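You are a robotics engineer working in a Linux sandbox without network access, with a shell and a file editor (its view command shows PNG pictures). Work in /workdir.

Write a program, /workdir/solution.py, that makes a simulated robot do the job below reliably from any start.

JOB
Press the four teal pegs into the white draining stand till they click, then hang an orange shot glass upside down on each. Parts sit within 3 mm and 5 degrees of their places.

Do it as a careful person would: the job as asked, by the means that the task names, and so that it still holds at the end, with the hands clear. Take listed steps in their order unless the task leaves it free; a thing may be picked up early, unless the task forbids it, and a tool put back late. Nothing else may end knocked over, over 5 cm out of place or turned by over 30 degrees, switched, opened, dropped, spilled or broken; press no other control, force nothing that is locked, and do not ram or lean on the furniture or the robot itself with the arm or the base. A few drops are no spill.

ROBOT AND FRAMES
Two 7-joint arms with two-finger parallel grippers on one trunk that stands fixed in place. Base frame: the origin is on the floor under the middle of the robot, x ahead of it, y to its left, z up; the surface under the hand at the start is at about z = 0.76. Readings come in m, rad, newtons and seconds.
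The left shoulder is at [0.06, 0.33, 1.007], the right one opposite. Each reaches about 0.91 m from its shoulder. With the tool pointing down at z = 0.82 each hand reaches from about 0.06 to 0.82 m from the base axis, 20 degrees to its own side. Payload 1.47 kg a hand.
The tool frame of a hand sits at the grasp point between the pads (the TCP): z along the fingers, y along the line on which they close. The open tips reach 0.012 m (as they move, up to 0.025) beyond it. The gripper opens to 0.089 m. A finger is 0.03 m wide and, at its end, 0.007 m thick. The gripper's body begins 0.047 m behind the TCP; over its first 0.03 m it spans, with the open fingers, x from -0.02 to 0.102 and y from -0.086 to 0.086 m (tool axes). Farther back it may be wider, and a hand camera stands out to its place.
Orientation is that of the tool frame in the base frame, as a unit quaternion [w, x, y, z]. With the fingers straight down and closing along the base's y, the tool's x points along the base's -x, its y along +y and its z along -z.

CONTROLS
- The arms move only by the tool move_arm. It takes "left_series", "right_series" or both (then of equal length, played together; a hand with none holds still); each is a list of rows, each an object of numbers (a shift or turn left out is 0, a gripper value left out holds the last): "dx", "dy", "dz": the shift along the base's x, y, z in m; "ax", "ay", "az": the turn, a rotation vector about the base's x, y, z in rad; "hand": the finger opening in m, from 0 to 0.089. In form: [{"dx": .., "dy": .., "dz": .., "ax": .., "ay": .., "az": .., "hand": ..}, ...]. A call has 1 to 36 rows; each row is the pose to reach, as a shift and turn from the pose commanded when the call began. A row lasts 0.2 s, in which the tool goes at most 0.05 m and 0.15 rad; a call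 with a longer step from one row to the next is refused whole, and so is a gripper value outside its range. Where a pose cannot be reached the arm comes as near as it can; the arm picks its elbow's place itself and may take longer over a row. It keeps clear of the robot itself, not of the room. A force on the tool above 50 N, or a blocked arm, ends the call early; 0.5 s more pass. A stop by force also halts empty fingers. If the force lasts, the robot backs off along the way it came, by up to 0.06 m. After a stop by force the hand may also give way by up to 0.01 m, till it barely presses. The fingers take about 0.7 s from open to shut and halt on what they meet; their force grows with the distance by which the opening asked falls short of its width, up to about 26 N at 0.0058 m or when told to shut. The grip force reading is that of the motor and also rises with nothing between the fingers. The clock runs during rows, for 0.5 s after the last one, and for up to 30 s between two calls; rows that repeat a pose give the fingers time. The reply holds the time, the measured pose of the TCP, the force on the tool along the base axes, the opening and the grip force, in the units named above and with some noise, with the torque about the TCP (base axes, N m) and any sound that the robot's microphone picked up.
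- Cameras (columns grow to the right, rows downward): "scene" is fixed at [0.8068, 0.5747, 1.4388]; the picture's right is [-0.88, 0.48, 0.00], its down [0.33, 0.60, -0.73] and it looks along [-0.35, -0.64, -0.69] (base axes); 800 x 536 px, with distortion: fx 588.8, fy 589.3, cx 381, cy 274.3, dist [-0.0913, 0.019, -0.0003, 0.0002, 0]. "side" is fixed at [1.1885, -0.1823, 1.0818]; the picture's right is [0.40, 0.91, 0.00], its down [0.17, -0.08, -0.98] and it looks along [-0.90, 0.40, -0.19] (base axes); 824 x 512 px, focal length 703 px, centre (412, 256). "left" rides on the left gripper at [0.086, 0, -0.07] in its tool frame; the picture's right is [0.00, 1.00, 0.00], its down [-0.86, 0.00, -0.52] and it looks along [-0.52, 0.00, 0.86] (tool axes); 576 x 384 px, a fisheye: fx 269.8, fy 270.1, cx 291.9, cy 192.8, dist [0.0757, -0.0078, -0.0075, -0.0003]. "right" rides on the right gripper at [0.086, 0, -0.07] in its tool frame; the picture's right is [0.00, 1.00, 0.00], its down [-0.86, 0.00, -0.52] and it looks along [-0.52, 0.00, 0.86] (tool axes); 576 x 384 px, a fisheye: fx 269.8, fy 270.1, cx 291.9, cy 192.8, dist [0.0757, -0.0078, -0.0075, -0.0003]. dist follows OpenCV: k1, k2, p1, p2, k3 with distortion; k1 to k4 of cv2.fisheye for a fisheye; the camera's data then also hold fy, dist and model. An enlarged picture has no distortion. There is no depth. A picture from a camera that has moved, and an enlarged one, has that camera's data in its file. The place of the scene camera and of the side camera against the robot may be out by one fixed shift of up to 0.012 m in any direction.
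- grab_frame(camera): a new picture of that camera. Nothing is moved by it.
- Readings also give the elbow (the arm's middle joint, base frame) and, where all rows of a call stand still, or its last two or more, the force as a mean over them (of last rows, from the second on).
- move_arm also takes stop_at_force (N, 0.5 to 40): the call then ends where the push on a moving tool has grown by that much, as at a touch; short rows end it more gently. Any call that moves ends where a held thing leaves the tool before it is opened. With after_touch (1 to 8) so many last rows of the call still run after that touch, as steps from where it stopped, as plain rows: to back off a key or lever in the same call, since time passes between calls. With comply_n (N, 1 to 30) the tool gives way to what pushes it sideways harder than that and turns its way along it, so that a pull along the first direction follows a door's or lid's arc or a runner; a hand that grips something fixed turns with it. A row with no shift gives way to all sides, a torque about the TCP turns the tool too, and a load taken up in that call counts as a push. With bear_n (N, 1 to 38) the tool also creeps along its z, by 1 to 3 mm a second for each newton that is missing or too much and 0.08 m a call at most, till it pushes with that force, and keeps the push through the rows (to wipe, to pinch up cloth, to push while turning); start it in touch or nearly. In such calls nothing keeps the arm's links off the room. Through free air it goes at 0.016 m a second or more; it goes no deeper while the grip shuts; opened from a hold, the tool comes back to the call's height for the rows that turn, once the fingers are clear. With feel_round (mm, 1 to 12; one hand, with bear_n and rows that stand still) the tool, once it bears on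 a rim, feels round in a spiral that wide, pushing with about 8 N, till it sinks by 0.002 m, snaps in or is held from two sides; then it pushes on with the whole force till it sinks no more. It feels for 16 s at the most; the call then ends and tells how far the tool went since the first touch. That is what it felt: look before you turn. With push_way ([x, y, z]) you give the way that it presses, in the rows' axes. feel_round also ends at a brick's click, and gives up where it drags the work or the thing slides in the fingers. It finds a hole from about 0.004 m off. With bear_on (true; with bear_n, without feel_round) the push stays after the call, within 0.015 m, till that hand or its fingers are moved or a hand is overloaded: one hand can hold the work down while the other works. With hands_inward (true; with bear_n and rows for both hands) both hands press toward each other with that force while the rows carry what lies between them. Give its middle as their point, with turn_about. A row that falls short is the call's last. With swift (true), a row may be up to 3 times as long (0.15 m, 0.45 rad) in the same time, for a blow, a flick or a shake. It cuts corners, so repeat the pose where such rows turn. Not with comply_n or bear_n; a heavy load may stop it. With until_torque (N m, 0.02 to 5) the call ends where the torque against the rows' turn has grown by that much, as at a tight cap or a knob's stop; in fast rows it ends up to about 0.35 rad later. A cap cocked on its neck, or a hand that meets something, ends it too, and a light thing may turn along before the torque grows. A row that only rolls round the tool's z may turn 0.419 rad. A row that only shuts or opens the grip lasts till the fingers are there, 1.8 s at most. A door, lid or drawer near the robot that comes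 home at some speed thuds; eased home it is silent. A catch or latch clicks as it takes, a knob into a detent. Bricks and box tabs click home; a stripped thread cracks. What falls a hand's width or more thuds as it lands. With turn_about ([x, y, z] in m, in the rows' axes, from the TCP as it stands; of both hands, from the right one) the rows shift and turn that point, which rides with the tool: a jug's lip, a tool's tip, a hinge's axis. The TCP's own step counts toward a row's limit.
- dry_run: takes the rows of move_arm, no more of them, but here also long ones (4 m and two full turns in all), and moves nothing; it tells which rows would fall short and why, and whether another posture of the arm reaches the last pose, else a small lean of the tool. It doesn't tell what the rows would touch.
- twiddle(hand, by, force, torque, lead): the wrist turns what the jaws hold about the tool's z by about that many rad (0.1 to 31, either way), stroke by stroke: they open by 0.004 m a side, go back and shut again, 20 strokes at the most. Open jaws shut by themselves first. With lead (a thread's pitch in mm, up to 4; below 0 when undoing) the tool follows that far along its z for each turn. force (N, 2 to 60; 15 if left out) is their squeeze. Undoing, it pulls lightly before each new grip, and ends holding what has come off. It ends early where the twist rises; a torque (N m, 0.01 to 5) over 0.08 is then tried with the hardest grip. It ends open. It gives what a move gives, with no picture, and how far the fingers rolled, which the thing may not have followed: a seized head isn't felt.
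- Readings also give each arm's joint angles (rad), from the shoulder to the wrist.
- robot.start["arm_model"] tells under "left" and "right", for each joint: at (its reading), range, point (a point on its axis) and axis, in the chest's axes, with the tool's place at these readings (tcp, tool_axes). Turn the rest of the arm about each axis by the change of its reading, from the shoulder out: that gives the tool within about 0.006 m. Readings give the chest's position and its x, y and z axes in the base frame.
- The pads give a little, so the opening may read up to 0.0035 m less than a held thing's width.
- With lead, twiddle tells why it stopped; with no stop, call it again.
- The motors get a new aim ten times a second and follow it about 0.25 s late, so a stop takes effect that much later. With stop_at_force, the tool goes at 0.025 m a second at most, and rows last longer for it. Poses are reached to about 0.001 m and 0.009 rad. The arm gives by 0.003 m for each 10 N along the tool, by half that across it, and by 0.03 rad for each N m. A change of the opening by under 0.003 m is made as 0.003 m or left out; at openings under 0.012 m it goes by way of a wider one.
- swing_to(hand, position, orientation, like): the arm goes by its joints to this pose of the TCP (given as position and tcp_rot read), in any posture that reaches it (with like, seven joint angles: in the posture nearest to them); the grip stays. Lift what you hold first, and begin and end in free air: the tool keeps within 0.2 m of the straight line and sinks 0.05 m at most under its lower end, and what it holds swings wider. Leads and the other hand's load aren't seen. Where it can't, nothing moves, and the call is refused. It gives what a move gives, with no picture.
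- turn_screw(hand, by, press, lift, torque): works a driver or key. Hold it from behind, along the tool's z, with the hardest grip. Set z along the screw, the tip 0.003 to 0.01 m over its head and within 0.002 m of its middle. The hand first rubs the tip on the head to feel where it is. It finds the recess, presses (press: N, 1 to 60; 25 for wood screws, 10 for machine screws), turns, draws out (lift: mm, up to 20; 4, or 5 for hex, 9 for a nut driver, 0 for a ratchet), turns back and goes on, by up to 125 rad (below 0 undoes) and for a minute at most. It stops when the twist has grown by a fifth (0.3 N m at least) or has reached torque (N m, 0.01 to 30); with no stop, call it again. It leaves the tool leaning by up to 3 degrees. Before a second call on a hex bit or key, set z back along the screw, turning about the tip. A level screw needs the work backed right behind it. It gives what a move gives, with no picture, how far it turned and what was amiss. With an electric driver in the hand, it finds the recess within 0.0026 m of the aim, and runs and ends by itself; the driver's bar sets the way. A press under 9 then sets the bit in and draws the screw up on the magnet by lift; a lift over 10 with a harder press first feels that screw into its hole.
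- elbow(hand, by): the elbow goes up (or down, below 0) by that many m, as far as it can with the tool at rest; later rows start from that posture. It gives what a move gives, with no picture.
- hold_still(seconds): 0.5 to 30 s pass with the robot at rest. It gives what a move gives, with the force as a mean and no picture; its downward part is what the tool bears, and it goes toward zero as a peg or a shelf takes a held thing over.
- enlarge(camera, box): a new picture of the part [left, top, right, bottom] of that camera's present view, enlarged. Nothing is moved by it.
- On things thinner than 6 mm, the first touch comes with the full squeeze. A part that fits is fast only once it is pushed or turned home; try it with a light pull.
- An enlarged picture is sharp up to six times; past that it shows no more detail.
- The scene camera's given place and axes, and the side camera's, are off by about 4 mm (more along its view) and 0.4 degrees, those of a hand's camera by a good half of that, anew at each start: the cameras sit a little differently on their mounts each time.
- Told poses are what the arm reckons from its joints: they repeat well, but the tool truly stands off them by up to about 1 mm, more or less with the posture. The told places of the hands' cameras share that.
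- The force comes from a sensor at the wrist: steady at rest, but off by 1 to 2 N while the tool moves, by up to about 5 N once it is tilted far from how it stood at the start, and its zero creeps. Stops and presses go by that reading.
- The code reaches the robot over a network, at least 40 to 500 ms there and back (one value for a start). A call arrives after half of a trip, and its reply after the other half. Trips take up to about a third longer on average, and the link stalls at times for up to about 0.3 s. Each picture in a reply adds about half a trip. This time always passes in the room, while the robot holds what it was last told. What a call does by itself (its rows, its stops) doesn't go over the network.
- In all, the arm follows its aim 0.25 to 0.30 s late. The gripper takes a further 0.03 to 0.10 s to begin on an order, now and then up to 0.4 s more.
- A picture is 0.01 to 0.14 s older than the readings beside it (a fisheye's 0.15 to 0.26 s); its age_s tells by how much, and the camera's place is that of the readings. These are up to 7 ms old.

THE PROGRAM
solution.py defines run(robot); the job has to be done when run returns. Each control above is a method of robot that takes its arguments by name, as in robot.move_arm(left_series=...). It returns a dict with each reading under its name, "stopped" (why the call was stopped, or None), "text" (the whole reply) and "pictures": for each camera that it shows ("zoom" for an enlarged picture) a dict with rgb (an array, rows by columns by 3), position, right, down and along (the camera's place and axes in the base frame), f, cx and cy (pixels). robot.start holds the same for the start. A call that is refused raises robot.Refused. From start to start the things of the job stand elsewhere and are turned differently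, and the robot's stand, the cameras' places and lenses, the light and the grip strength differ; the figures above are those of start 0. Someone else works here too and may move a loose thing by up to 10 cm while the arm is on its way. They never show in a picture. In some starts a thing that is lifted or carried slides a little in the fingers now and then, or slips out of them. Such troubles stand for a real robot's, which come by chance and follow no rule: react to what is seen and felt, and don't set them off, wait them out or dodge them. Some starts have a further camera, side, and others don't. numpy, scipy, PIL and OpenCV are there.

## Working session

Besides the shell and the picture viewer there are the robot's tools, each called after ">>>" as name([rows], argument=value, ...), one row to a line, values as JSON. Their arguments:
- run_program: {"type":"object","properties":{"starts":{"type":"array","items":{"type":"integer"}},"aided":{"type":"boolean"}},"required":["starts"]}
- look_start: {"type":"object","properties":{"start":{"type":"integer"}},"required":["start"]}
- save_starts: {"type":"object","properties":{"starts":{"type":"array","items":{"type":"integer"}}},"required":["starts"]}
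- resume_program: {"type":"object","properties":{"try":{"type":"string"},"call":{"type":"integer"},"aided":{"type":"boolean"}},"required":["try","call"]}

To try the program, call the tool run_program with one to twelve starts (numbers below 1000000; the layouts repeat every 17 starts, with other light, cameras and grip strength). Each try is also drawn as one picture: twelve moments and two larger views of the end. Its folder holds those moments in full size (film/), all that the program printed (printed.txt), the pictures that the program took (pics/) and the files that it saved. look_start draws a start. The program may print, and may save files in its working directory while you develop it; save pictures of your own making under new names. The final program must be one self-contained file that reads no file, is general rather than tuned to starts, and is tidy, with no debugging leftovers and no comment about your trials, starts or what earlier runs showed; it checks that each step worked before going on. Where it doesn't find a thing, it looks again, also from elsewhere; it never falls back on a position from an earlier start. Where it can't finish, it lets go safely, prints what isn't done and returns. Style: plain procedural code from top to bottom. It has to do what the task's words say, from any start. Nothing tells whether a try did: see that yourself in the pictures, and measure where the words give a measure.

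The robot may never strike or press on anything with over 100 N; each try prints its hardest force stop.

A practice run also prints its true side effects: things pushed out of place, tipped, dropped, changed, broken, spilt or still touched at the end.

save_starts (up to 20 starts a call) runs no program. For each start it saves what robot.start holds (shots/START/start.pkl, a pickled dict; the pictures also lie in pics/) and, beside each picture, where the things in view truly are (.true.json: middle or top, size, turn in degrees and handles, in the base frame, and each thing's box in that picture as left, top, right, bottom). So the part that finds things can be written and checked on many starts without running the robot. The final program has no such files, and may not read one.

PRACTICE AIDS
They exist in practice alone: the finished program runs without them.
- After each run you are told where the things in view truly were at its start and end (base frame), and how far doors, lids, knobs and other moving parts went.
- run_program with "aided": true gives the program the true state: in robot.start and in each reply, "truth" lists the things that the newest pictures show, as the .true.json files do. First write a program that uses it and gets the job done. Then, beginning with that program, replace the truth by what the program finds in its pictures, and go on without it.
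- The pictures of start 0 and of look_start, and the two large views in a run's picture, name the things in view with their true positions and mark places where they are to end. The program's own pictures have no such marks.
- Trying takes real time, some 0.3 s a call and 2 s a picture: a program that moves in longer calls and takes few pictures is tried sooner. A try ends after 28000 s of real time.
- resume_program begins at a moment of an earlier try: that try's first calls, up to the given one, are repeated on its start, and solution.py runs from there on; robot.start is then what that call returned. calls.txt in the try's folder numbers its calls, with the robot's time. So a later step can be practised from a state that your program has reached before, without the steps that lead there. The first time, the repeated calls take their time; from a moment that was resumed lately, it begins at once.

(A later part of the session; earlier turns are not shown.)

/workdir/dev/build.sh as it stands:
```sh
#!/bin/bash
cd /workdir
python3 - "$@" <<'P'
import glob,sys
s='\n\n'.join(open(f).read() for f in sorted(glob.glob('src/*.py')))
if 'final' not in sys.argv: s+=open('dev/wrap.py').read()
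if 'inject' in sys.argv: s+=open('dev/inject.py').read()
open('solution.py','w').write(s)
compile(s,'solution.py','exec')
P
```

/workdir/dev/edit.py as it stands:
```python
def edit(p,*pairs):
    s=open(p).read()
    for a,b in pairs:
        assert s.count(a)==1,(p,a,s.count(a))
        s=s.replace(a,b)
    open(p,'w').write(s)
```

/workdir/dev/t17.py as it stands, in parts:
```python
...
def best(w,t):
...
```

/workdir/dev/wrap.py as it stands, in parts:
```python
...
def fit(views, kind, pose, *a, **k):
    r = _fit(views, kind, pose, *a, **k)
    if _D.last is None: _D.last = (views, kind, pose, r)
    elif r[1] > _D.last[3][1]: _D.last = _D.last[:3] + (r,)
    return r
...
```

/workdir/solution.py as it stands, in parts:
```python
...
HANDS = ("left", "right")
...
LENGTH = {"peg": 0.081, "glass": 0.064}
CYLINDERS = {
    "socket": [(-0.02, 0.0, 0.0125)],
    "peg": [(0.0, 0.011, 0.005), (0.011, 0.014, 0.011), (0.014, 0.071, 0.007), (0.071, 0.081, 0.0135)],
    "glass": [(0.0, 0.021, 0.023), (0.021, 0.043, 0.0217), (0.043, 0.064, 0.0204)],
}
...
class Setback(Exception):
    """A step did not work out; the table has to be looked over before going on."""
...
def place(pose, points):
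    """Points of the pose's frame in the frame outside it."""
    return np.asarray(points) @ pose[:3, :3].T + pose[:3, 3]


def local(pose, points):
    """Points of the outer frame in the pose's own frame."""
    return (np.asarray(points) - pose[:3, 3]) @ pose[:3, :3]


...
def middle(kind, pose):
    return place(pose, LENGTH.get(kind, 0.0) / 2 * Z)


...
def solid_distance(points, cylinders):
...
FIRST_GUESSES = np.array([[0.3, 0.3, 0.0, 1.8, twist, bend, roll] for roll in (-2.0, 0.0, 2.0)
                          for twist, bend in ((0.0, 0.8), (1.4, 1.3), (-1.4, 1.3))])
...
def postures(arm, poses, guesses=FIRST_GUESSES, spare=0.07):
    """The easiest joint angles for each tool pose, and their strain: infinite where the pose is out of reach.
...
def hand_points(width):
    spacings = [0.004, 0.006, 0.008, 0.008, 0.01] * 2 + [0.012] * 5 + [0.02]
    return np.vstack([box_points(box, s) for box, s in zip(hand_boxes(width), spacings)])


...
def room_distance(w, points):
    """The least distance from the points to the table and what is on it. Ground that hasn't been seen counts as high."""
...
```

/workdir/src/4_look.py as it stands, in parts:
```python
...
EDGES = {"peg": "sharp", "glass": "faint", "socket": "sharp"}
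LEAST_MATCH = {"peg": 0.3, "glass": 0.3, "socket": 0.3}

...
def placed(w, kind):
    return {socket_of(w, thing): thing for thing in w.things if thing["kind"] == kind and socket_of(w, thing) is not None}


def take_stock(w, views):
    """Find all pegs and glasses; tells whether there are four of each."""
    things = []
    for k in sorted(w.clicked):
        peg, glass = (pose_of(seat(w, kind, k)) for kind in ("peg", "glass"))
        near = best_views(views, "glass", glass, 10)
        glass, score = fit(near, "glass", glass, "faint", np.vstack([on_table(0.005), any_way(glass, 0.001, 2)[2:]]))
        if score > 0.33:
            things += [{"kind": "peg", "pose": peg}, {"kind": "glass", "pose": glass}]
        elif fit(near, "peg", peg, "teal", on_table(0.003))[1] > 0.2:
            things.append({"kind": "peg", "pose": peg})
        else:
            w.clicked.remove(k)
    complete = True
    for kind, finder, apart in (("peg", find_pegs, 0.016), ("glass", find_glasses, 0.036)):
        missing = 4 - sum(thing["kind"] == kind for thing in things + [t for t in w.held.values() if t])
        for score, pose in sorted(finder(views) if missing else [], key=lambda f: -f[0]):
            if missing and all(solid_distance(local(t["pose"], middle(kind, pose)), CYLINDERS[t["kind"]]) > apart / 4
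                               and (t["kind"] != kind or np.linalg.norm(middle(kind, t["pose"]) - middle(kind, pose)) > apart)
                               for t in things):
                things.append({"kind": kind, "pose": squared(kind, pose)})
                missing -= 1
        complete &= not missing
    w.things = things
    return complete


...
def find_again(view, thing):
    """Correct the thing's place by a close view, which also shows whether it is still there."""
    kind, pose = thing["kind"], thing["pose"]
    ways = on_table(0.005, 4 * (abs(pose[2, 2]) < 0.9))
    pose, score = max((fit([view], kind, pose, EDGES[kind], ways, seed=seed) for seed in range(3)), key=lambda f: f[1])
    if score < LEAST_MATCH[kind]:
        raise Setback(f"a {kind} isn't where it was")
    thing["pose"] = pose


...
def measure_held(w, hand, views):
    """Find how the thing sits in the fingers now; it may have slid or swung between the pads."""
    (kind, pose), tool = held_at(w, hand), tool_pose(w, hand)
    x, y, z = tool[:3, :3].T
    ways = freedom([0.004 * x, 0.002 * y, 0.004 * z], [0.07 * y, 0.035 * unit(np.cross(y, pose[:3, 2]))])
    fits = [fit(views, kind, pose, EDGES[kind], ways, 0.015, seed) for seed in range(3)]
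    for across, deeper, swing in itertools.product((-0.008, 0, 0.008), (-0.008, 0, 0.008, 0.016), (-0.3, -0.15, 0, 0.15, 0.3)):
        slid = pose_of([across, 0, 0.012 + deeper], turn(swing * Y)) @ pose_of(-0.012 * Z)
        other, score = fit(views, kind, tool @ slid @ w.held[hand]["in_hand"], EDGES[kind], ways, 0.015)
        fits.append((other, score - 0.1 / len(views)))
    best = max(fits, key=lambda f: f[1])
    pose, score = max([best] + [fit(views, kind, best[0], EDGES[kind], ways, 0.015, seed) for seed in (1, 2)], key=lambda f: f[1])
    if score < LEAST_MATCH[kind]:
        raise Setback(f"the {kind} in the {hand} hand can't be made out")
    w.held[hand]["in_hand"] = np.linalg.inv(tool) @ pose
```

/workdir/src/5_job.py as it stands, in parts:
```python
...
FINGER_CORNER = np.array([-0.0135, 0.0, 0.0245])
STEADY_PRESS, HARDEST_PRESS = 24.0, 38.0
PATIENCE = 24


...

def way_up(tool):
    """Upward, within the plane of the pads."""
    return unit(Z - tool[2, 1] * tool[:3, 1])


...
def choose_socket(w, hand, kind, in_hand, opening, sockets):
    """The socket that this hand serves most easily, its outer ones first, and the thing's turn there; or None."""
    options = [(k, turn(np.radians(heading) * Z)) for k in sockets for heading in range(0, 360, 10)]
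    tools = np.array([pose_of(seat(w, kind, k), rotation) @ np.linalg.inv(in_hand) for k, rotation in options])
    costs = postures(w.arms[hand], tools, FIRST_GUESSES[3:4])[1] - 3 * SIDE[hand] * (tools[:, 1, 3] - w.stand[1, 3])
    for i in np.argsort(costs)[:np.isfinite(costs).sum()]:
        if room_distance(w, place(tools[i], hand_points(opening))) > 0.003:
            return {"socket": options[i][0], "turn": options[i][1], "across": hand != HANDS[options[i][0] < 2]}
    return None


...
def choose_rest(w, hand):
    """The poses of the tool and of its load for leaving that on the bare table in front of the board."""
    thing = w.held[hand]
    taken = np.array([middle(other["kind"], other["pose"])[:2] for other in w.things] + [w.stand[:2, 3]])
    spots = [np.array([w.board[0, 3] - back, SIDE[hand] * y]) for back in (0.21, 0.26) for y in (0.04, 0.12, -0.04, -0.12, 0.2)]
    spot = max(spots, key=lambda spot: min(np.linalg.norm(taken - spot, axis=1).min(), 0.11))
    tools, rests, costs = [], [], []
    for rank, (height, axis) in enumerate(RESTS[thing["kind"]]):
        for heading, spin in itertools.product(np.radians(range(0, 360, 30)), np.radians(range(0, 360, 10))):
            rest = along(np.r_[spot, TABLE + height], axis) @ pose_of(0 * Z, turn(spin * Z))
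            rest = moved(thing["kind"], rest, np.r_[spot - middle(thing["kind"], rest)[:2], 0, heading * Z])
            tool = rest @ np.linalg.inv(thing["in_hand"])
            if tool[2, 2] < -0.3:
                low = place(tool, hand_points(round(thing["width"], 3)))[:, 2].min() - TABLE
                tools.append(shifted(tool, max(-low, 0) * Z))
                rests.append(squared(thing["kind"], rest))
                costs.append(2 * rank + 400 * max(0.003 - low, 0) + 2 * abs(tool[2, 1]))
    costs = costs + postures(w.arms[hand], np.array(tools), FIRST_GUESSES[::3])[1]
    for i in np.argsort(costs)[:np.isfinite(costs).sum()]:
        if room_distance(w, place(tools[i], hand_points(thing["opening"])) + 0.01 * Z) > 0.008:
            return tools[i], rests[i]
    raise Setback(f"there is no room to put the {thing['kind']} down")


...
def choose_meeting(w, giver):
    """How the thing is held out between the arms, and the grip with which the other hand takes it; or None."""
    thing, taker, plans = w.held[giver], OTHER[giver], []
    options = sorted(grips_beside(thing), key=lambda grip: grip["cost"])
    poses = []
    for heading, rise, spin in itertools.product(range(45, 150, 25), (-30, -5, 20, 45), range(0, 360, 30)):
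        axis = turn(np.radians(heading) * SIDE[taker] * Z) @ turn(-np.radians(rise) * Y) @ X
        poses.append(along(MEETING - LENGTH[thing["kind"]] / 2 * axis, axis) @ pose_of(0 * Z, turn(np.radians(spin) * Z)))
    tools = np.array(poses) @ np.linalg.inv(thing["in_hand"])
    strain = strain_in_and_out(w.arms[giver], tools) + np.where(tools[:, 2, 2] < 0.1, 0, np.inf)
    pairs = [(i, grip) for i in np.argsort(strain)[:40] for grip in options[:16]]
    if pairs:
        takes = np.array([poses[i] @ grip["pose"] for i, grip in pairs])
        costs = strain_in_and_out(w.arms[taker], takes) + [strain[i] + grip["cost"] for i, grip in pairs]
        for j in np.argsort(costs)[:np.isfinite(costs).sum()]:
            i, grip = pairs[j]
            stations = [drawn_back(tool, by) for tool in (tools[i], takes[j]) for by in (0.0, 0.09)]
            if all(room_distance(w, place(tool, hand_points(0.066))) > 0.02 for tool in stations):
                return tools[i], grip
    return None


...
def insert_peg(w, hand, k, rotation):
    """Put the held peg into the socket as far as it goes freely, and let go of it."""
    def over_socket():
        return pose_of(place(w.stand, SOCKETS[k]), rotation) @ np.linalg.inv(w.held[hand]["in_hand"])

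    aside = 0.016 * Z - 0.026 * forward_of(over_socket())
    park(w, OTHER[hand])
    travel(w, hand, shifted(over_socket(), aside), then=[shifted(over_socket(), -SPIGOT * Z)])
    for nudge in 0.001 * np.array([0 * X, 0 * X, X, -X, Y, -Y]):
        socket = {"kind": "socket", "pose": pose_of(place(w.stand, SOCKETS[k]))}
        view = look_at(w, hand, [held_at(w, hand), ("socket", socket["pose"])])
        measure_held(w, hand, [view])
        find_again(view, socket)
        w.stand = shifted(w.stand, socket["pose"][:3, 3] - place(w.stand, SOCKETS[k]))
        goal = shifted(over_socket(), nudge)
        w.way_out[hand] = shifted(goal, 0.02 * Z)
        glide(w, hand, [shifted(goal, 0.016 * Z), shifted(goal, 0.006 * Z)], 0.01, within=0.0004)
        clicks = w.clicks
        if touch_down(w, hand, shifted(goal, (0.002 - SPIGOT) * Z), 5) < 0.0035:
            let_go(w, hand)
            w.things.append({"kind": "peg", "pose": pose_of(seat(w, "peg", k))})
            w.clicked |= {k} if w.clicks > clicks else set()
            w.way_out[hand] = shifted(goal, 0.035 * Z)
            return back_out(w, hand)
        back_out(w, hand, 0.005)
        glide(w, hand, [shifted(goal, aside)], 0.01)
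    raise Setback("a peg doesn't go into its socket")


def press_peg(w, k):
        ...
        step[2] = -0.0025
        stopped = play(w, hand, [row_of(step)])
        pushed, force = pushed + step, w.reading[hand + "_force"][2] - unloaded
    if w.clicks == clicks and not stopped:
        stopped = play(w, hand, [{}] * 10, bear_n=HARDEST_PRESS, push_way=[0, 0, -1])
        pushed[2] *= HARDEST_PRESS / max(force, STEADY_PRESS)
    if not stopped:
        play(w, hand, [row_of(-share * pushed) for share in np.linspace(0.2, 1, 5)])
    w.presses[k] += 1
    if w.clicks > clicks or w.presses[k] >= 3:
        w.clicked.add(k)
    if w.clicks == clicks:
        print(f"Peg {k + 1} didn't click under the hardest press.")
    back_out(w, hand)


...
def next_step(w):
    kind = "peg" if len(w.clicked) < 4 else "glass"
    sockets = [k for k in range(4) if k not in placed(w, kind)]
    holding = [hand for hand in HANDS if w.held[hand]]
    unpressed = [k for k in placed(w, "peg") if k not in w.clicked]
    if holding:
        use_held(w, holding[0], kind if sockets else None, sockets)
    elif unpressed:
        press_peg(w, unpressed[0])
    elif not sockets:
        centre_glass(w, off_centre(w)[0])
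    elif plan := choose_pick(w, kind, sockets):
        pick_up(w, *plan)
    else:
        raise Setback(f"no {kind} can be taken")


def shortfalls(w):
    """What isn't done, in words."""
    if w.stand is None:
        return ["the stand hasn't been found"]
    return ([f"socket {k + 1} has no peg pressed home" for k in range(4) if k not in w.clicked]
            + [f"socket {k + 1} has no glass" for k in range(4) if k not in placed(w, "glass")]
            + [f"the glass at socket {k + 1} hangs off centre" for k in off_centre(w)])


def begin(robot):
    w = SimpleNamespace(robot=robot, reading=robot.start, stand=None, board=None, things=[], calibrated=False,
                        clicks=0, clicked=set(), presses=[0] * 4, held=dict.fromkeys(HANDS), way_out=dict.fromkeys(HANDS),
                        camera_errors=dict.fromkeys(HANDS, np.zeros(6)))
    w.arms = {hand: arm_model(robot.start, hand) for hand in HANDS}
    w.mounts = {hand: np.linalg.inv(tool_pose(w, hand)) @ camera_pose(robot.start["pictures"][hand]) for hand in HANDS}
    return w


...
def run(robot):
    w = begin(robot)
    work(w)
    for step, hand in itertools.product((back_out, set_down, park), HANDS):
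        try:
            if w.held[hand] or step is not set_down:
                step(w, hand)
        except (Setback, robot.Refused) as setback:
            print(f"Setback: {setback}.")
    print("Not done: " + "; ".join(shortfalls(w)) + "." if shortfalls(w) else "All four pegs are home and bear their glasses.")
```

```bash
cd /workdir; grep -H "INJECT" runs/015*/log.txt | cut -c6-120; grep -n -B12 -A8 "held thing left" runs/015_start83/log.txt | cut -c1-210 | head -70
```

```text
015_start68/log.txt: 227.6 INJECT drop left peg [0.7   0.246 0.815]
015_start68/log.txt: 685.2 INJECT drop right glass [ 0.488 -0.003  0.935]
015_start70/log.txt: 129.1 INJECT drop left peg [0.684 0.2   0.845]
015_start70/log.txt: 715.0 INJECT drop right glass [0.499 0.013 0.924]
015_start74/log.txt: 166.5 INJECT drop left peg [0.67  0.044 0.85 ]
015_start74/log.txt: 448.9 INJECT drop right glass [0.581 0.06  0.893]
015_start75/log.txt: 179.3 INJECT drop left peg [ 0.618 -0.134  0.921]
015_start75/log.txt: 727.6 INJECT drop right glass [ 0.522 -0.042  0.923]
015_start78/log.txt: 234.8 INJECT drop right peg [ 0.67  -0.133  0.869]
015_start78/log.txt: 689.4 INJECT drop left glass [ 0.489 -0.001  0.937]
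015_start81/log.txt: 159.1 INJECT drop left peg [0.579 0.212 0.893]
015_start83/log.txt: 203.5 INJECT drop right peg [ 0.722 -0.114  0.865]
015_start83/log.txt: 928.9 INJECT drop left glass [ 0.614 -0.006  0.909]
015_start84/log.txt: 148.8 INJECT drop left peg [0.622 0.193 0.88 ]
015_start84/log.txt: 833.9 INJECT drop right glass [0.541 0.075 0.916]
217-1182.6    held glass v[168, 169] score 0.46 moved[ 0.2 -3.2  1.7] 1.6deg err[-0.3 -4.1  3.4] tilt60/60
218-1182.6 HANG_GLASS #639 ['left', 2]
219-1198.9    held glass v[170] score 0.57 moved[ 0.4 -0.5  2.8] 0.7deg err[-0.8 -1.3 -1.7] tilt179/179
220-1198.9    again peg v[170] score 0.85 moved[ 0.1 -0.6  0. ] 0.0deg err[-1.2 -1.6 -0.5] tilt0/0
221-1210.0       glide within 0.0005 calls 4 miss [ 0.5 -0.1 -0.3] [-0.2 -0.2 -0.2]
222-1210.0    #651 move_arm ['left'] ["stopped in row 10 (left hand): touch; the commanded pose now lies on the row's line, as far along as the tool got"] F [0.6, -0.3, 1.1] [0.0, 0.4, 0.2] w 0.0403 0.0655
223-1212.9    let go left glass origin [ 0.7647 -0.0336  0.8018] tilt 0.3 F [0.6, -0.3, 1.1]
224-1216.6    again glass v[171] score 0.65 moved[ 0.  -0.6  0. ] 0.0deg err[-1.2 -1.2  0.5] tilt180/180
225-1216.6 PICK #654 left glass [ 0.604 -0.001  0.791] z [ 0.04 -0.06 -1.  ] open 0.066 cost 0.66 rel 0.0 use 1 0.045
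226-1223.7    again glass v[172] score 0.70 moved[-1.5 -2.5  0. ] 1.5deg err[-0.6 -2.8  2.3] tilt86/87
227-1225.9    again glass v[173] score 0.74 moved[-0.1  0.1  0. ] 0.1deg err[-0.7 -2.6  2.3] tilt86/87
228-1236.4    closed left 0.0445 F [0.8, -0.6, 0.5] [0.1, 0.1, 0.2]
229:1238.5    #669 move_arm ['left'] ['heard: thud', 'stopped in row 6 (left hand): the held thing left the tool; the commanded pose is now the measured one'] F [0.8, -0.7, 0.3] [0.1, 0.1, 0.1] w 0.0148 0.0655
230:1240.6 SETBACK the left arm was stopped: stopped in row 6 (left hand): the held thing left the tool; the commanded pose is now the measured one
231-1240.6 SURVEY #669 []
232-1244.6 SETBACK a glass has slipped out of the left hand
233-1244.6 SURVEY #671 []
234-1255.1    flat stand [ 0.7644 -0.0706] 0.44
235-1255.1    flat board [ 0.6891 -0.0697] 0.77
236-1313.8    flat stand [ 0.7645 -0.0709] 0.44
237-1313.8    flat board [ 0.6893 -0.0701] 0.75
238-1313.8    glass scores {(0.62, -0.02): 0.51}
```

View /workdir/runs/015_start81/film.png

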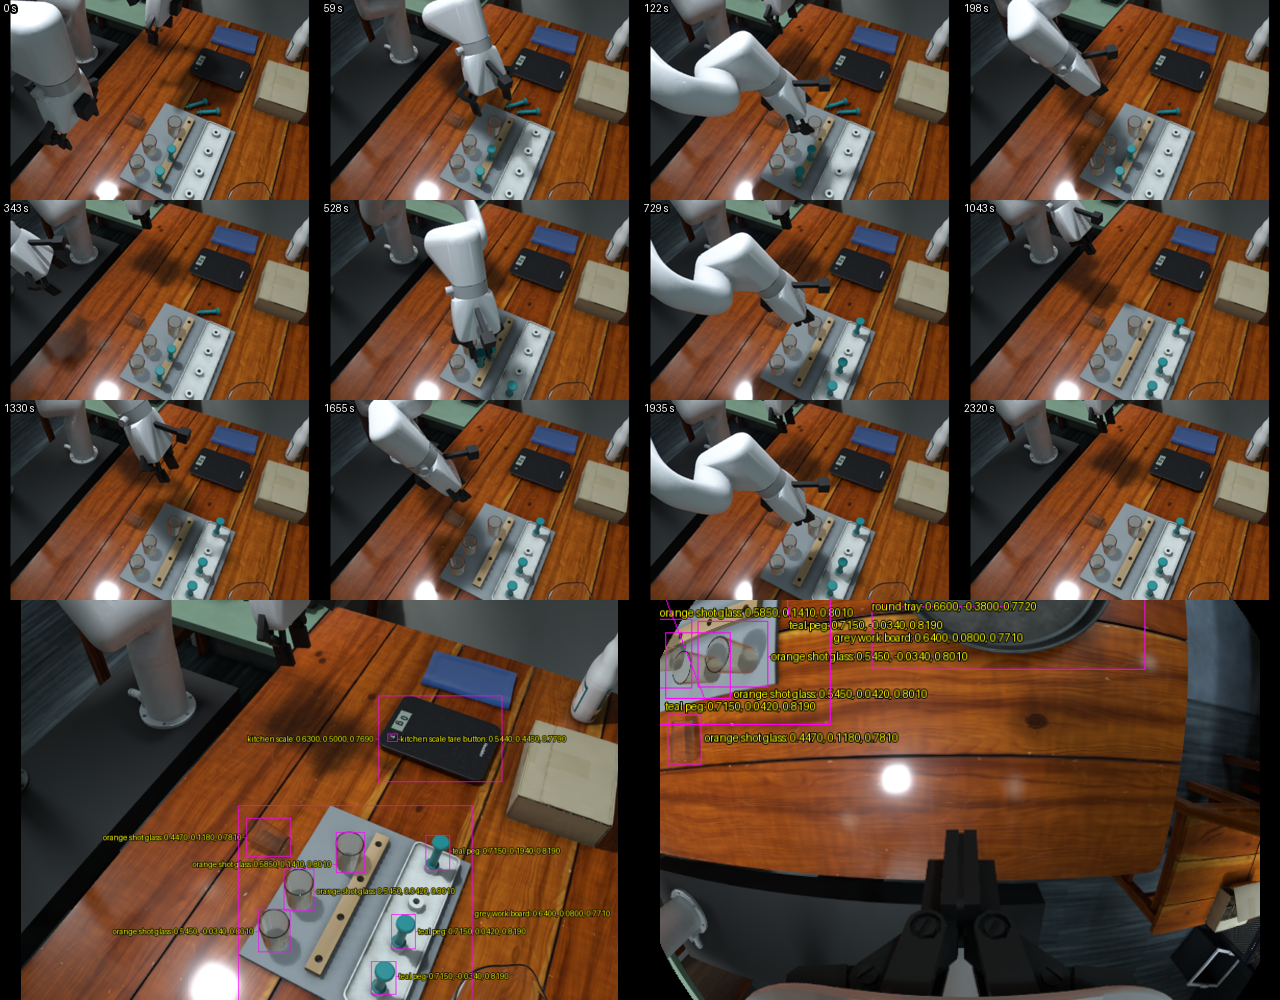

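```bash
cd /workdir && sed -n '660,672p' runs/015_start83/calls.txt | cut -c1-330; grep -n "STOCK" runs/015_start83/log.txt | cut -c1-200; sed -n '238,262p' runs/015_start83/log.txt | cut -c1-180; grep "held" runs/015_start83/log.txt | cut -c1-130
```

```text
660 1225.9 s move_arm
661 1226.2 s enlarge
662 1227.7 s move_arm
663 1229.0 s move_arm
664 1230.2 s move_arm
665 1231.5 s move_arm
666 1234.4 s move_arm
667 1236.4 s move_arm
668 1238.5 s move_arm
669 1240.6 s move_arm
670 1240.9 s dry_run
671 1244.6 s move_arm
672 1245.0 s dry_run
10:  86.2 STOCK True stand [ 0.7637 -0.0707] err[-1.3 -0.7  0. ] yaw-90.0 cam [-0.4 -0.9 -2.4  0.9 -0.1 -7. ] [ 0.4  0.2  2.4 -4.1  3.4  7.1] clicked set()
49: 282.0 STOCK True stand [ 0.7638 -0.0707] err[-1.2 -0.7  0. ] yaw-90.0 cam [-0.4 -0.9 -2.4  0.9 -0.1 -7. ] [ 0.4  0.2  2.4 -4.1  3.4  7.1] clicked {0}
180:1005.6 STOCK True stand [ 0.7646 -0.071 ] err[-1.4 -1.   0. ] yaw-90.0 cam [-0.4 -0.9 -2.4  0.9 -0.1 -7. ] [ 0.4  0.2  2.4 -4.1  3.4  7.1] clicked {0, 1, 2, 3}
239:1313.8 STOCK True stand [ 0.7645 -0.0709] err[-1.5 -0.9  0. ] yaw-90.0 cam [-0.4 -0.9 -2.4  0.9 -0.1 -7. ] [ 0.4  0.2  2.4 -4.1  3.4  7.1] clicked {0, 1, 2, 3}
271:1506.2 STOCK True stand [ 0.7643 -0.0709] err[-1.7 -0.9  0. ] yaw-90.0 cam [-0.4 -0.9 -2.4  0.9 -0.1 -7. ] [ 0.4  0.2  2.4 -4.1  3.4  7.1] clicked {0, 1, 2, 3}
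1313.8    glass scores {(0.62, -0.02): 0.51}
1313.8 STOCK True stand [ 0.7645 -0.0709] err[-1.5 -0.9  0. ] yaw-90.0 cam [-0.4 -0.9 -2.4  0.9 -0.1 -7. ] [ 0.4  0.2  2.4 -4.1  3.4  7.1] clicked {0, 1, 2, 3}
1313.8       peg [ 0.764 -0.185  0.818] [0. 0. 1.] 0 err[-1.6 -0.9 -0.5] tilt0/0
1313.8       glass [ 0.765 -0.185  0.834] [ 0. -0.  1.] 0 err[-1.4  0.1 -0.6] tilt180/180
1313.8       peg [ 0.764 -0.109  0.818] [0. 0. 1.] 1 err[-1.5 -0.9 -0.5] tilt0/0
1313.8       peg [ 0.765 -0.033  0.818] [0. 0. 1.] 2 err[-1.5 -0.9 -0.5] tilt0/0
1313.8       glass [ 0.763 -0.033  0.835] [-0.02 -0.01  1.  ] 2 err[-2.6 -0.2  0.2] tilt179/180
1313.8       peg [0.765 0.043 0.818] [0. 0. 1.] 3 err[-1.4 -0.9 -0.5] tilt0/0
1313.8       glass [0.764 0.043 0.834] [-0.02 -0.01  1.  ] 3 err[-1.5 -0.4 -0.6] tilt179/180
1313.8       glass [ 0.618 -0.021  0.791] [-0.48  0.87 -0.09] None err[-0.5 -0.9  1. ] tilt85/86
1313.8 PICK #729 left glass [ 0.618 -0.021  0.791] z [ 0.27  0.05 -0.96] open 0.066 cost 1.19 rel 0.0 use 1 0.045
1347.8    again glass v[204] score 0.62 moved[-1.2 -1.9  0. ] 1.3deg err[-1.7 -2.8  1. ] tilt85/86
1350.1    again glass v[205] score 0.65 moved[ 0.4 -0.1  0. ] 0.4deg err[-1.3 -2.9  1. ] tilt85/86
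1360.5    closed left 0.0455 F [0.4, -0.6, 0.6] [0.0, 0.0, 0.2]
1364.6    held glass v[206] score 0.69 moved[ 0.   0.8 -0.6] 1.4deg err[-1.  -1.4  0.8] tilt87/87
1364.6 HAND_OVER #747 ['left']
1379.7    held glass v[207] score 0.64 moved[-0.6 -1.2 -0.2] 2.2deg err[-0.4 -1.3  0.4] tilt134/134
1386.5    held glass v[208, 209] score 0.47 moved[-0.3  1.8  0.3] 1.9deg err[-0.6  0.5  0.8] tilt135/134
1396.0    closed right 0.0403 F [1.2, -0.1, -0.1] [0.5, -0.5, 0.4]
1396.0    let go left glass origin [0.4536 0.0167 0.9171] tilt 45.0 F [1.2, -0.1, -0.1]
1399.3    held glass v[210, 211] score 0.52 moved[0.8 1.7 0.6] 1.6deg err[-0.3  1.7  1. ] tilt133/134
1399.3 HANG_GLASS #764 ['right', 1]
1413.9    held glass v[212] score 0.57 moved[0.  0.2 2.3] 0.6deg err[-0.8  0.9  1.2] tilt179/179
1413.9    again peg v[212] score 0.85 moved[-0.3  1.2  0. ] 0.0deg err[-1.8  0.3 -0.5] tilt0/0
1424.7       glide within 0.0005 calls 4 miss [ 0.5  0.  -0.5] [-0.3  0.2  0.5]
 136.7    held peg v[32] score 0.69 moved[0.2 1.1 1.8] 1.5deg err[-1.4  1.8  1.5] tilt1/1
 142.1    held peg v[33] score 0.70 moved[-0.2 -0.5 -0.3] 0.0deg err[-1.1  1.5  1.1] tilt0/0
 198.6    held peg v[37] score 0.66 moved[0.4 0.7 0.5] 1.9deg err[-1.4  1.3  1. ] tilt2/2
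 333.6    held peg v[70] score 0.46 moved[ 0.5  1.3 -0.1] 0.7deg err[-0.6  1.6  1.8] tilt102/101
 348.9    held peg v[71] score 0.47 moved[-0.2  3.  -0.4] 1.9deg err[1.4 2.2 0.6] tilt47/45
 357.4    held peg v[72, 73] score 0.57 moved[-1.6 -3.   0.8] 1.7deg err[-0.2 -0.8  1.4] tilt45/45
 374.1    held peg v[74, 75] score 0.53 moved[0.7 0.4 0.6] 0.9deg err[ 0.3 -0.2  1.7] tilt45/45
 391.5    held peg v[76] score 0.75 moved[-0.6  0.3 -2.1] 0.1deg err[-1.  -1.2  0.5] tilt0/0
 454.8    held peg v[80] score 0.68 moved[-0.5 -0.3 -2.2] 0.6deg err[-1.1 -1.5 -0. ] tilt88/88
 492.6    held peg v[83] score 0.50 moved[-0.3 -0.2  0. ] 0.3deg err[-1.2 -0.8  0.2] tilt88/88
 508.0    held peg v[84] score 0.45 moved[-0.6 -1.1 -0.8] 2.7deg err[-0.6 -1.3  0.3] tilt48/47
 516.6    held peg v[85, 86] score 0.54 moved[-0.3  0.9  0.8] 1.8deg err[-0.7 -0.3  1.1] tilt46/47
 531.4    held peg v[87, 88] score 0.51 moved[-0.3  2.5  0.6] 1.5deg err[-1.4  0.9  1.6] tilt47/47
 548.7    held peg v[89] score 0.67 moved[0.2 0.3 2. ] 0.2deg err[-1.1  1.3  1.8] tilt0/0
 614.1    held peg v[93] score 0.72 moved[-2.   0.8 -2.6] 0.8deg err[-0.7 -1.7  0.3] tilt96/95
 656.5    held peg v[96] score 0.43 moved[1.8 1.  1.3] 0.5deg err[-0.5  2.6  1.4] tilt89/88
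 669.2    held peg v[97] score 0.47 moved[-1.4  0.5 -0.5] 0.2deg err[ 1.3 -0.2  0.5] tilt45/44
 677.8    held peg v[98, 99] score 0.59 moved[-1.  -0.7  0.1] 1.6deg err[ 0.2 -0.8  0.6] tilt45/44
 695.1    held peg v[100, 101] score 0.52 moved[0.6 1.  0.8] 1.4deg err[0.9 0.1 2.2] tilt45/45
 712.5    held peg v[102] score 0.81 moved[ 0.  -0.9 -1.5] 0.2deg err[-0.9 -0.8 -0. ] tilt0/0
 779.4    held glass v[106] score 0.58 moved[0.  1.6 1.7] 1.3deg err[-1.2  1.2  1.2] tilt1/1
 793.1    held glass v[107] score 0.47 moved[-1.5  1.1  1.1] 0.3deg err[0.8 0.4 2. ] tilt85/85
 803.9    held glass v[108, 109] score 0.47 moved[ 0.1 -0.9 -0.9] 1.0deg err[-0.2 -0.7  1.1] tilt84/85
 820.4    held glass v[110, 111] score 0.53 moved[-0.3 -1.2 -0.7] 1.6deg err[-0.  -2.1  0.4] tilt83/85
 837.0    held glass v[112] score 0.59 moved[ 2.6 -1.1 -0.1] 2.2deg err[-0.5 -0.9  1.3] tilt178/178
 879.6    held glass v[116] score 0.53 moved[-1.   3.3  2.4] 1.2deg err[-0.2  0.1  2.2] tilt1/1
 890.5    held glass v[117] score 0.58 moved[-1.2  1.6 -0.6] 0.1deg err[-2.   0.4  1.3] tilt60/61
 901.7    held glass v[118, 119] score 0.50 moved[ 0.7 -0.7  0.4] 0.8deg err[-1.3 -0.2  1.7] tilt59/61
 916.2    held glass v[120, 121] score 0.48 moved[ 0.2 -1.4  0.5] 0.1deg err[-0.1 -1.6  2. ] tilt59/61
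1055.3    held glass v[154] score 0.69 moved[-0.6 -0.1 -0.4] 0.4deg err[-0.9 -1.  -0. ] tilt1/1
1068.4    held glass v[155] score 0.69 moved[-0.2  2.  -1.5] 3.2deg err[-0.8 -1.2 -0.2] tilt81/81
1079.1    held glass v[156, 157] score 0.50 moved[ 0.2 -0.2  0. ] 0.4deg err[-0.4 -1.2  0.8] tilt81/81
1092.1    held glass v[158, 159] score 0.45 moved[-1.1 -0.9  0.7] 0.6deg err[-0.6 -3.   0.4] tilt81/81
1108.6    held glass v[160] score 0.53 moved[-1.8  2.7 -1.7] 1.0deg err[-1.3  1.3  0.7] tilt179/179
1146.9    held glass v[164] score 0.66 moved[-0.5  0.2 -0.4] 1.9deg err[-1.2  1.   1.8] tilt2/2
1158.6    held glass v[165] score 0.56 moved[-0.8  1.1  0.2] 0.8deg err[0.2 1.2 2.4] tilt61/60
1169.2    held glass v[166, 167] score 0.49 moved[-0.  -2.  -0.6] 1.6deg err[ 0.2 -0.8  1.8] tilt59/60
1182.6    held glass v[168, 169] score 0.46 moved[ 0.2 -3.2  1.7] 1.6deg err[-0.3 -4.1  3.4] tilt60/60
1198.9    held glass v[170] score 0.57 moved[ 0.4 -0.5  2.8] 0.7deg err[-0.8 -1.3 -1.7] tilt179/179
1238.5    #669 move_arm ['left'] ['heard: thud', 'stopped in row 6 (left hand): the held thing left the tool; the commanded pose i
1240.6 SETBACK the left arm was stopped: stopped in row 6 (left hand): the held thing left the tool; the commanded pose is now the
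1364.6    held glass v[206] score 0.69 moved[ 0.   0.8 -0.6] 1.4deg err[-1.  -1.4  0.8] tilt87/87
1379.7    held glass v[207] score 0.64 moved[-0.6 -1.2 -0.2] 2.2deg err[-0.4 -1.3  0.4] tilt134/134
1386.5    held glass v[208, 209] score 0.47 moved[-0.3  1.8  0.3] 1.9deg err[-0.6  0.5  0.8] tilt135/134
1399.3    held glass v[210, 211] score 0.52 moved[0.8 1.7 0.6] 1.6deg err[-0.3  1.7  1. ] tilt133/134
1413.9    held glass v[212] score 0.57 moved[0.  0.2 2.3] 0.6deg err[-0.8  0.9  1.2] tilt179/179
```

```bash
cd /workdir && cat dev/show.py; python3 dev/show.py 015_start83 2 172 173
```

```text
exec(open('dev/lib.py').read())
V=load_views(sys.argv[1]); ims=[]; names=[]
for n in map(int,sys.argv[3:]):
    v=V[n]; it=[]
    for f in v.get('fits',[]): it+=[(f[1],f[2],(0,255,0)),(f[1],f[3],(255,0,255))]
    v['rgb']=(255*(v['rgb']/255.)**0.7).astype(np.uint8)
    im=draw(v,it); e=cv2.Canny(v['free']*255,50,100)>0; im[e]=(255,255,0)
    ims.append(im); names.append(str(n))
mont(ims,'view/m.png',int(sys.argv[2]),names,0.8)
```

View /workdir/view/m.png

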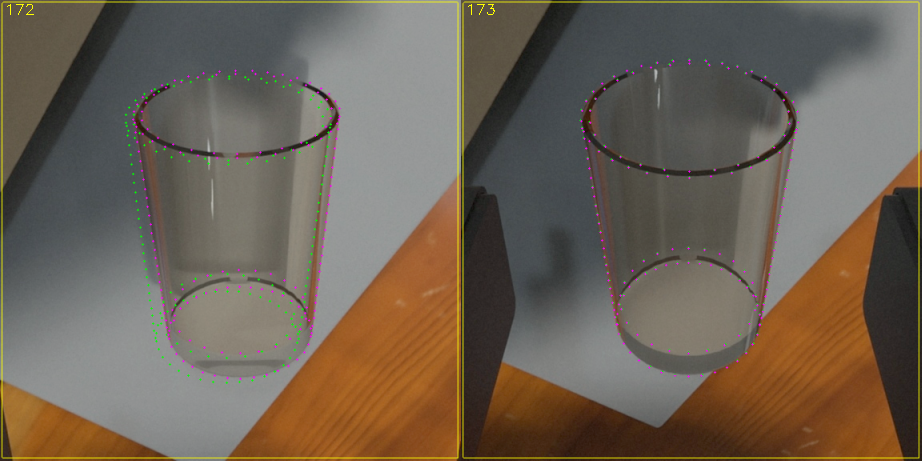

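```bash
cd /workdir && grep -n "peg scores\|PICK\|SETBACK\|again peg" runs/015_start81/log.txt | tail -48 | cut -c1-170; grep -n "glass scores\|SETBACK" runs/015_start75/log.txt | tail -8 | cut -c1-170;  grep -n -B3 -A3 "isn't where" runs/015_start84/log.txt | cut -c1-170
```

```text
101: 575.7 PICK #310 right peg [0.62  0.041 0.812] z [ 0.35  0.35 -0.87] open 0.045 cost 0.68 rel 0.0 use 0 0.027
102: 587.6    again peg v[104] score 0.85 moved[-0.2  0.3  0. ] 0.0deg err[ 0.4 -0.9  1. ] tilt0/0
103: 590.1    again peg v[105] score 0.90 moved[0.1 0.2 0. ] 0.0deg err[ 0.4 -0.7  1. ] tilt0/0
113: 623.3    again peg v[108] score 0.81 moved[-0.2 -0.7  0. ] 0.0deg err[ 0.2 -0.8 -1.5] tilt0/0
116: 647.9 SETBACK no peg can be taken
122: 729.4    peg scores [0.62, 0.63, 0.61, 0.59]
132: 807.3    peg scores [0.62, 0.61, 0.65]
142: 807.3 SETBACK no peg can be taken
148: 914.0    peg scores [0.64, 0.63, 0.63]
158: 989.7    peg scores [0.63, 0.63, 0.66]
168: 989.7 SETBACK no peg can be taken
174:1096.2    peg scores [0.63, 0.63, 0.63]
184:1171.0    peg scores [0.62, 0.66, 0.63]
194:1171.0 SETBACK no peg can be taken
200:1278.0    peg scores [0.3, 0.63, 0.63, 0.62]
211:1278.0 PICK #724 left peg [0.732 0.207 0.825] z [ 0.09  0.07 -0.99] open 0.045 cost 1.29 rel 0.0 use 0 0.027
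212:1314.7    again peg v[301] score 0.45 moved[-3.5 -0.5  0. ] 0.5deg err[13.5 12.2  5.8] tilt37/0
213:1317.2 SETBACK a peg isn't where it was
214:1317.2    again peg v[302] score 0.28 moved[1.2 0.9 0. ] 1.0deg err[14.7 13.   5.8] tilt37/0
220:1399.9    peg scores [0.63, 0.64, 0.64]
230:1470.7    peg scores [0.63, 0.63, 0.66]
240:1470.7 SETBACK no peg can be taken
246:1571.7    peg scores [0.63, 0.62, 0.63, 0.28]
257:1571.7 PICK #898 left peg [0.731 0.208 0.821] z [ 0.03  0.03 -1.  ] open 0.045 cost 1.35 rel 0.0 use 0 0.027
258:1607.5    again peg v[387] score 0.46 moved[-2.8 -0.5  0. ] 0.5deg err[12.7 13.7  1.8] tilt33/0
259:1609.9 SETBACK a peg isn't where it was
260:1609.9    again peg v[388] score 0.28 moved[ 0.2  1.5 -0. ] 0.2deg err[13.  15.2  1.8] tilt33/0
266:1692.7    peg scores [0.62, 0.63, 0.63, 0.31]
277:1692.7 PICK #967 left peg [0.733 0.208 0.822] z [ 0.09  0.08 -0.99] open 0.045 cost 1.30 rel 0.0 use 0 0.027
278:1729.5    again peg v[419] score 0.45 moved[-1.5 -1.1  0. ] 1.3deg err[16.6 12.8  3.4] tilt37/0
279:1732.1 SETBACK a peg isn't where it was
280:1732.1    again peg v[420] score 0.24 moved[0.7 0.4 0. ] 1.2deg err[17.4 13.2  3.4] tilt37/0
286:1814.4    peg scores [0.31, 0.64, 0.63, 0.63]
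297:1814.4 PICK #1036 left peg [0.733 0.208 0.823] z [ 0.09  0.08 -0.99] open 0.045 cost 1.29 rel 0.0 use 0 0.027
298:1850.3    again peg v[451] score 0.45 moved[-2.3 -1.1  0. ] 0.8deg err[15.9 13.1  3.8] tilt37/0
299:1852.7 SETBACK a peg isn't where it was
300:1852.7    again peg v[452] score 0.26 moved[ 0.7 -1.   0. ] 1.8deg err[16.6 12.1  3.8] tilt37/0
306:1935.0    peg scores [0.3, 0.64, 0.63, 0.62]
317:1935.0 PICK #1105 left peg [0.733 0.208 0.822] z [ 0.09  0.08 -0.99] open 0.045 cost 1.29 rel 0.0 use 0 0.027
318:1970.2    again peg v[483] score 0.44 moved[-1.9 -1.1  0. ] 1.1deg err[16.4 12.8  3.4] tilt37/0
319:1972.7 SETBACK a peg isn't where it was
320:1972.7    again peg v[484] score 0.23 moved[1.6 0.2 0. ] 2.3deg err[17.9 12.9  3.4] tilt37/0
326:2055.4    peg scores [0.63, 0.63, 0.63, 0.6, 0.33]
336:2127.9    peg scores [0.66, 0.62, 0.63]
346:2127.9 SETBACK no peg can be taken
352:2227.7    peg scores [0.63, 0.63, 0.63, 0.61]
362:2296.6    peg scores [0.62, 0.65, 0.62]
372:2296.6 SETBACK no peg can be taken
410:2087.2    glass scores {}
419:2087.2 SETBACK no glass can be taken
425:2160.4    glass scores {}
434:2209.9    glass scores {}
443:2209.9 SETBACK no glass can be taken
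449:2285.4    glass scores {}
458:2333.9    glass scores {}
467:2333.9 SETBACK no glass can be taken
121- 683.4    #360 move_arm ['right'] ['heard: snap'] F [-0.4, -0.4, -0.3] [0.3, -0.6, 18.2] w 0.0395 0.0
122- 688.2 PICK #362 right glass [0.535 0.112 0.801] z [ 0.17  0.3  -0.94] open 0.066 cost 0.56 rel 0.0 use 1 0.045
123- 695.0    again glass v[95] score 0.87 moved[0.1 0.9 0. ] 0.0deg err[-0.1  0.8 -0. ] tilt0/0
124: 697.5 SETBACK a glass isn't where it was
125- 697.5    again glass v[96] score 0.06 moved[-2.7  0.3  0. ] 0.0deg err[-38.8  16.   -0. ] tilt0/0
126- 700.1 SURVEY #370 []
127- 717.3    flat stand [ 0.7156 -0.0199] 0.51
```

```bash
cd /workdir && grep -h "peg scores" runs/01[2-5]*/log.txt | python3 -c "
import sys,re,numpy as np
top=[];rest=[]
for l in sys.stdin:
    s=sorted(eval(l[l.index('['):]),reverse=True); top+=s[:4]; rest+=s[4:]
print(np.sort(top)[:40]); print(np.sort(rest))"
grep -h "glass scores" runs/01[2-5]*/log.txt | python3 -c "
import sys,re,numpy as np
top=[]
for l in sys.stdin:
    s=sorted(eval(l[l.index('{'):]).values(),reverse=True); top+=s
print(np.histogram(top,np.arange(0.4,0.95,0.05)))"
python3 dev/stat.py 015 | head -9 | cut -c1-200
```

```text
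[0.28 0.29 0.3  0.3  0.3  0.31 0.31 0.32 0.36 0.36 0.37 0.38 0.39 0.39
 0.4  0.42 0.43 0.43 0.43 0.44 0.44 0.44 0.44 0.44 0.45 0.45 0.45 0.45
 0.46 0.46 0.46 0.46 0.46 0.46 0.46 0.46 0.47 0.47 0.47 0.47]
[0.25 0.26 0.26 0.26 0.26 0.26 0.28 0.28 0.28 0.29 0.29 0.3  0.3  0.31
 0.31 0.32 0.33 0.36 0.37 0.37 0.38 0.4  0.4  0.4  0.4  0.46 0.47 0.49
 0.5  0.55]
(array([15, 17, 21, 43, 19, 60, 90, 91,  4,  0]), array([0.4 , 0.45, 0.5 , 0.55, 0.6 , 0.65, 0.7 , 0.75, 0.8 , 0.85, 0.9 ]))
('again', 'glass', 1) 99 score [0.06 0.53 0.68] moved [0.6 1.4 2.9] deg [0.3 1.5] errxy [ 0.9  2.1 42. ]
('again', 'peg', 1) 154 score [0.23 0.45 0.79] moved [0.6 1.5 6.8] deg [0.5 2.3] errxy [ 1.   2.3 22.1]
('again', 'socket', 1) 33 score [0.62 0.66 0.78] moved [0.9 1.5 3.4] deg [0. 0.] errxy [0.7 1.7 2.2]
('held', 'glass', 1) 90 score [0.4  0.49 0.62] moved [1.3 2.9 7.9] deg [1.9 3.8] errxy [1.  1.7 3.9]
('held', 'glass', 2) 60 score [0.41 0.43 0.54] moved [1.1 2.4 4.2] deg [1.6 2.2] errxy [1.2 2.2 4.1]
('held', 'peg', 1) 81 score [0.4  0.45 0.72] moved [1.  2.3 4.8] deg [1.5 3. ] errxy [1.  1.9 2.6]
('held', 'peg', 2) 20 score [0.36 0.46 0.59] moved [1.1 2.4 3.5] deg [1.7 2.3] errxy [0.8 1.7 2.4]
{'SURVEY': 54, 'STOCK': 74, 'PICK': 84, 'INSERT_PEG': 33, 'PRESS_PEG': 31, 'INJECT': 15, 'SETBACK': 42, 'blocked': 9, 'SET_DOWN': 4, 'HAND_OVER': 44, 'HANG_GLASS': 30, 'thud': 11, 'left the': 3, 'dry:
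snaps [ 1  2  2  3  3  3  4  4  4 15 15 17 17 18 18 20 20 20 21 21 21 22 23 23
```

```bash
cd /workdir && cat dev/edit.py && python3 - <<'P'
exec(open('dev/edit.py').read())
edit('src/4_look.py',
('''def take_stock(w, views):
    """Find all pegs and glasses; tells whether there are four of each."""
    things = []
    for k in sorted(w.clicked):''','''def runs_into(kind, pose, other):
    """Whether a thing at this pose would take up room that the other one has."""
    core = place(pose, np.outer([0.25, 0.5, 0.75], LENGTH[kind] * Z))
    gap = solid_distance(local(other["pose"], core), CYLINDERS[other["kind"]]).min()
    apart = np.linalg.norm(middle(other["kind"], other["pose"]) - middle(kind, pose))
    return gap < LEAST_APART[kind] / 4 or (other["kind"] == kind and apart < LEAST_APART[kind])


def take_stock(w, views):
    """Find all pegs and glasses; tells whether there are four of each."""
    things = []
    for k in sorted(w.pressed):'''),
('w.clicked.remove(k)','w.pressed.remove(k)'),
('''    for kind, finder, apart in (("peg", find_pegs, 0.016), ("glass", find_glasses, 0.036)):''','''    for kind, finder in (("peg", find_pegs), ("glass", find_glasses)):'''),
('''            if missing and all(solid_distance(local(t["pose"], middle(kind, pose)), CYLINDERS[t["kind"]]) > apart / 4
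                               and (t["kind"] != kind or np.linalg.norm(middle(kind, t["pose"]) - middle(kind, pose)) > apart)
                               for t in things):
''','''            if missing and not any(runs_into(kind, pose, other) for other in things):
'''),
('LEAST_MATCH = {"peg": 0.3, "glass": 0.3, "socket": 0.3}','LEAST_MATCH = 0.3\nLEAST_APART = {"peg": 0.016, "glass": 0.036}'),
('''    if score < LEAST_MATCH[kind]:
        raise Setback(f"a {kind} isn''','''    if score < LEAST_MATCH:
        raise Setback(f"a {kind} isn'''),
('''    pose, score = max([best] + [fit(views, kind, best[0], EDGES[kind], ways, 0.015, seed) for seed in (1, 2)], key=lambda f: f[1])
    if score < LEAST_MATCH[kind]:''','''    fits = [best] + [fit(views, kind, best[0], EDGES[kind], ways, 0.015, seed) for seed in (1, 2)]
    pose, score = max(fits, key=lambda f: f[1])
    if score < LEAST_MATCH:'''),
)
edit('src/5_job.py',
('''    costs = costs + postures(w.arms[hand], np.array(tools), FIRST_GUESSES[::3])[1]
    for i in np.argsort(costs)[:np.isfinite(costs).sum()]:
        if room_distance(w, place(tools[i], hand_points(thing["opening"])) + 0.01 * Z) > 0.008:
            return tools[i], rests[i]
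''','''    if tools:
        for i in cheapest_first(costs + postures(w.arms[hand], np.array(tools), FIRST_GUESSES[::3])[1]):
            if room_distance(w, place(tools[i], hand_points(thing["opening"])) + 0.01 * Z) > 0.008:
                return tools[i], rests[i]
'''),
('''    for i in np.argsort(costs)[:np.isfinite(costs).sum()]:
        if room_distance(w, place(tools[i], hand_points(opening)))''','''    for i in cheapest_first(costs):
        if room_distance(w, place(tools[i], hand_points(opening)))'''),
('for j in np.argsort(costs)[:np.isfinite(costs).sum()]:','for j in cheapest_first(costs):'),
('''def way_up(tool):''','''def cheapest_first(costs):
    return np.argsort(costs)[:np.isfinite(costs).sum()]


def way_up(tool):'''),
('''            w.clicked |= {k} if w.clicks > clicks else set()
''','''            if w.clicks > clicks:
                w.pressed.add(k)
'''),
('''    w.presses[k] += 1
    if w.clicks > clicks or w.presses[k] >= 3:
        w.clicked.add(k)
    if w.clicks == clicks:
        print(f"Peg {k + 1} didn't click under the hardest press.")
''','''    w.silent_presses[k] = 0 if w.clicks > clicks else w.silent_presses[k] + 1
    if w.clicks > clicks or w.silent_presses[k] >= MOST_PRESSES:
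        w.pressed.add(k)
'''),
('STEADY_PRESS, HARDEST_PRESS = 24.0, 38.0\n','STEADY_PRESS, HARDEST_PRESS = 24.0, 38.0\nMOST_PRESSES = 3\n'),
('kind = "peg" if len(w.clicked) < 4','kind = "peg" if len(w.pressed) < 4'),
('placed(w, "peg") if k not in w.clicked]','placed(w, "peg") if k not in w.pressed]'),
('for k in range(4) if k not in w.clicked]','for k in range(4) if k not in w.pressed]'),
('''                        clicks=0, clicked=set(), presses=[0] * 4, held=dict.fromkeys(HANDS), way_out=dict.fromkeys(HANDS),
                        camera_errors=dict.fromkeys(HANDS, np.zeros(6)))''','''                        clicks=0, pressed=set(), silent_presses=[0] * 4, held=dict.fromkeys(HANDS),
                        way_out=dict.fromkeys(HANDS), camera_errors=dict.fromkeys(HANDS, np.zeros(6)))'''),
('''    print("Not done: " + "; ".join(shortfalls(w)) + "." if shortfalls(w) else "All four pegs are home and bear their glasses.")''',
'''    undone = shortfalls(w) + [f"the peg in socket {k + 1} didn't click" for k in range(4) if w.silent_presses[k]]
    print(f"Not done: {'; '.join(undone)}." if undone else "All four pegs are home and bear their glasses.")'''),
)
P
sed -i 's/w\.clicked/w.pressed/g' dev/wrap.py dev/t*.py; grep -n "clicked" src/*.py
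dev/build.sh final; awk 'length>120{print FILENAME": "FNR": "length}' src/*.py | tr '\n' ';'; python3 -m pyflakes solution.py 2>&1 | head
python3 - <<'P'
import ast,re
s=open('/workdir/solution.py').read(); t=ast.parse(s)
names=[n.name for n in t.body if isinstance(n,(ast.FunctionDef,ast.ClassDef))]+[x.id for n in t.body if isinstance(n,ast.Assign) for g in n.targets for x in ast.walk(g) if isinstance(x,ast.Name)]
print([n for n in names if len(re.findall(r'\b'+n+r'\b',s))<2])
P
```

```text
def edit(p,*pairs):
    s=open(p).read()
    for a,b in pairs:
        assert s.count(a)==1,(p,a,s.count(a))
        s=s.replace(a,b)
    open(p,'w').write(s)
src/2_vision.py: 89: 121;src/2_vision.py: 96: 122;src/2_vision.py: 99: 122;src/2_vision.py: 169: 129;src/3_motion.py: 42: 121;src/3_motion.py: 68: 121;src/3_motion.py: 219: 121;src/4_look.py: 77: 122;src/4_look.py: 147: 127;src/5_job.py: 67: 127;src/5_job.py: 103: 122;src/5_job.py: 166: 128;src/5_job.py: 227: 122;src/5_job.py: 302: 132;src/5_job.py: 333: 124;src/5_job.py: 349: 122;src/5_job.py: 427: 123;
python3.13: No module named pyflakes
['run']
```

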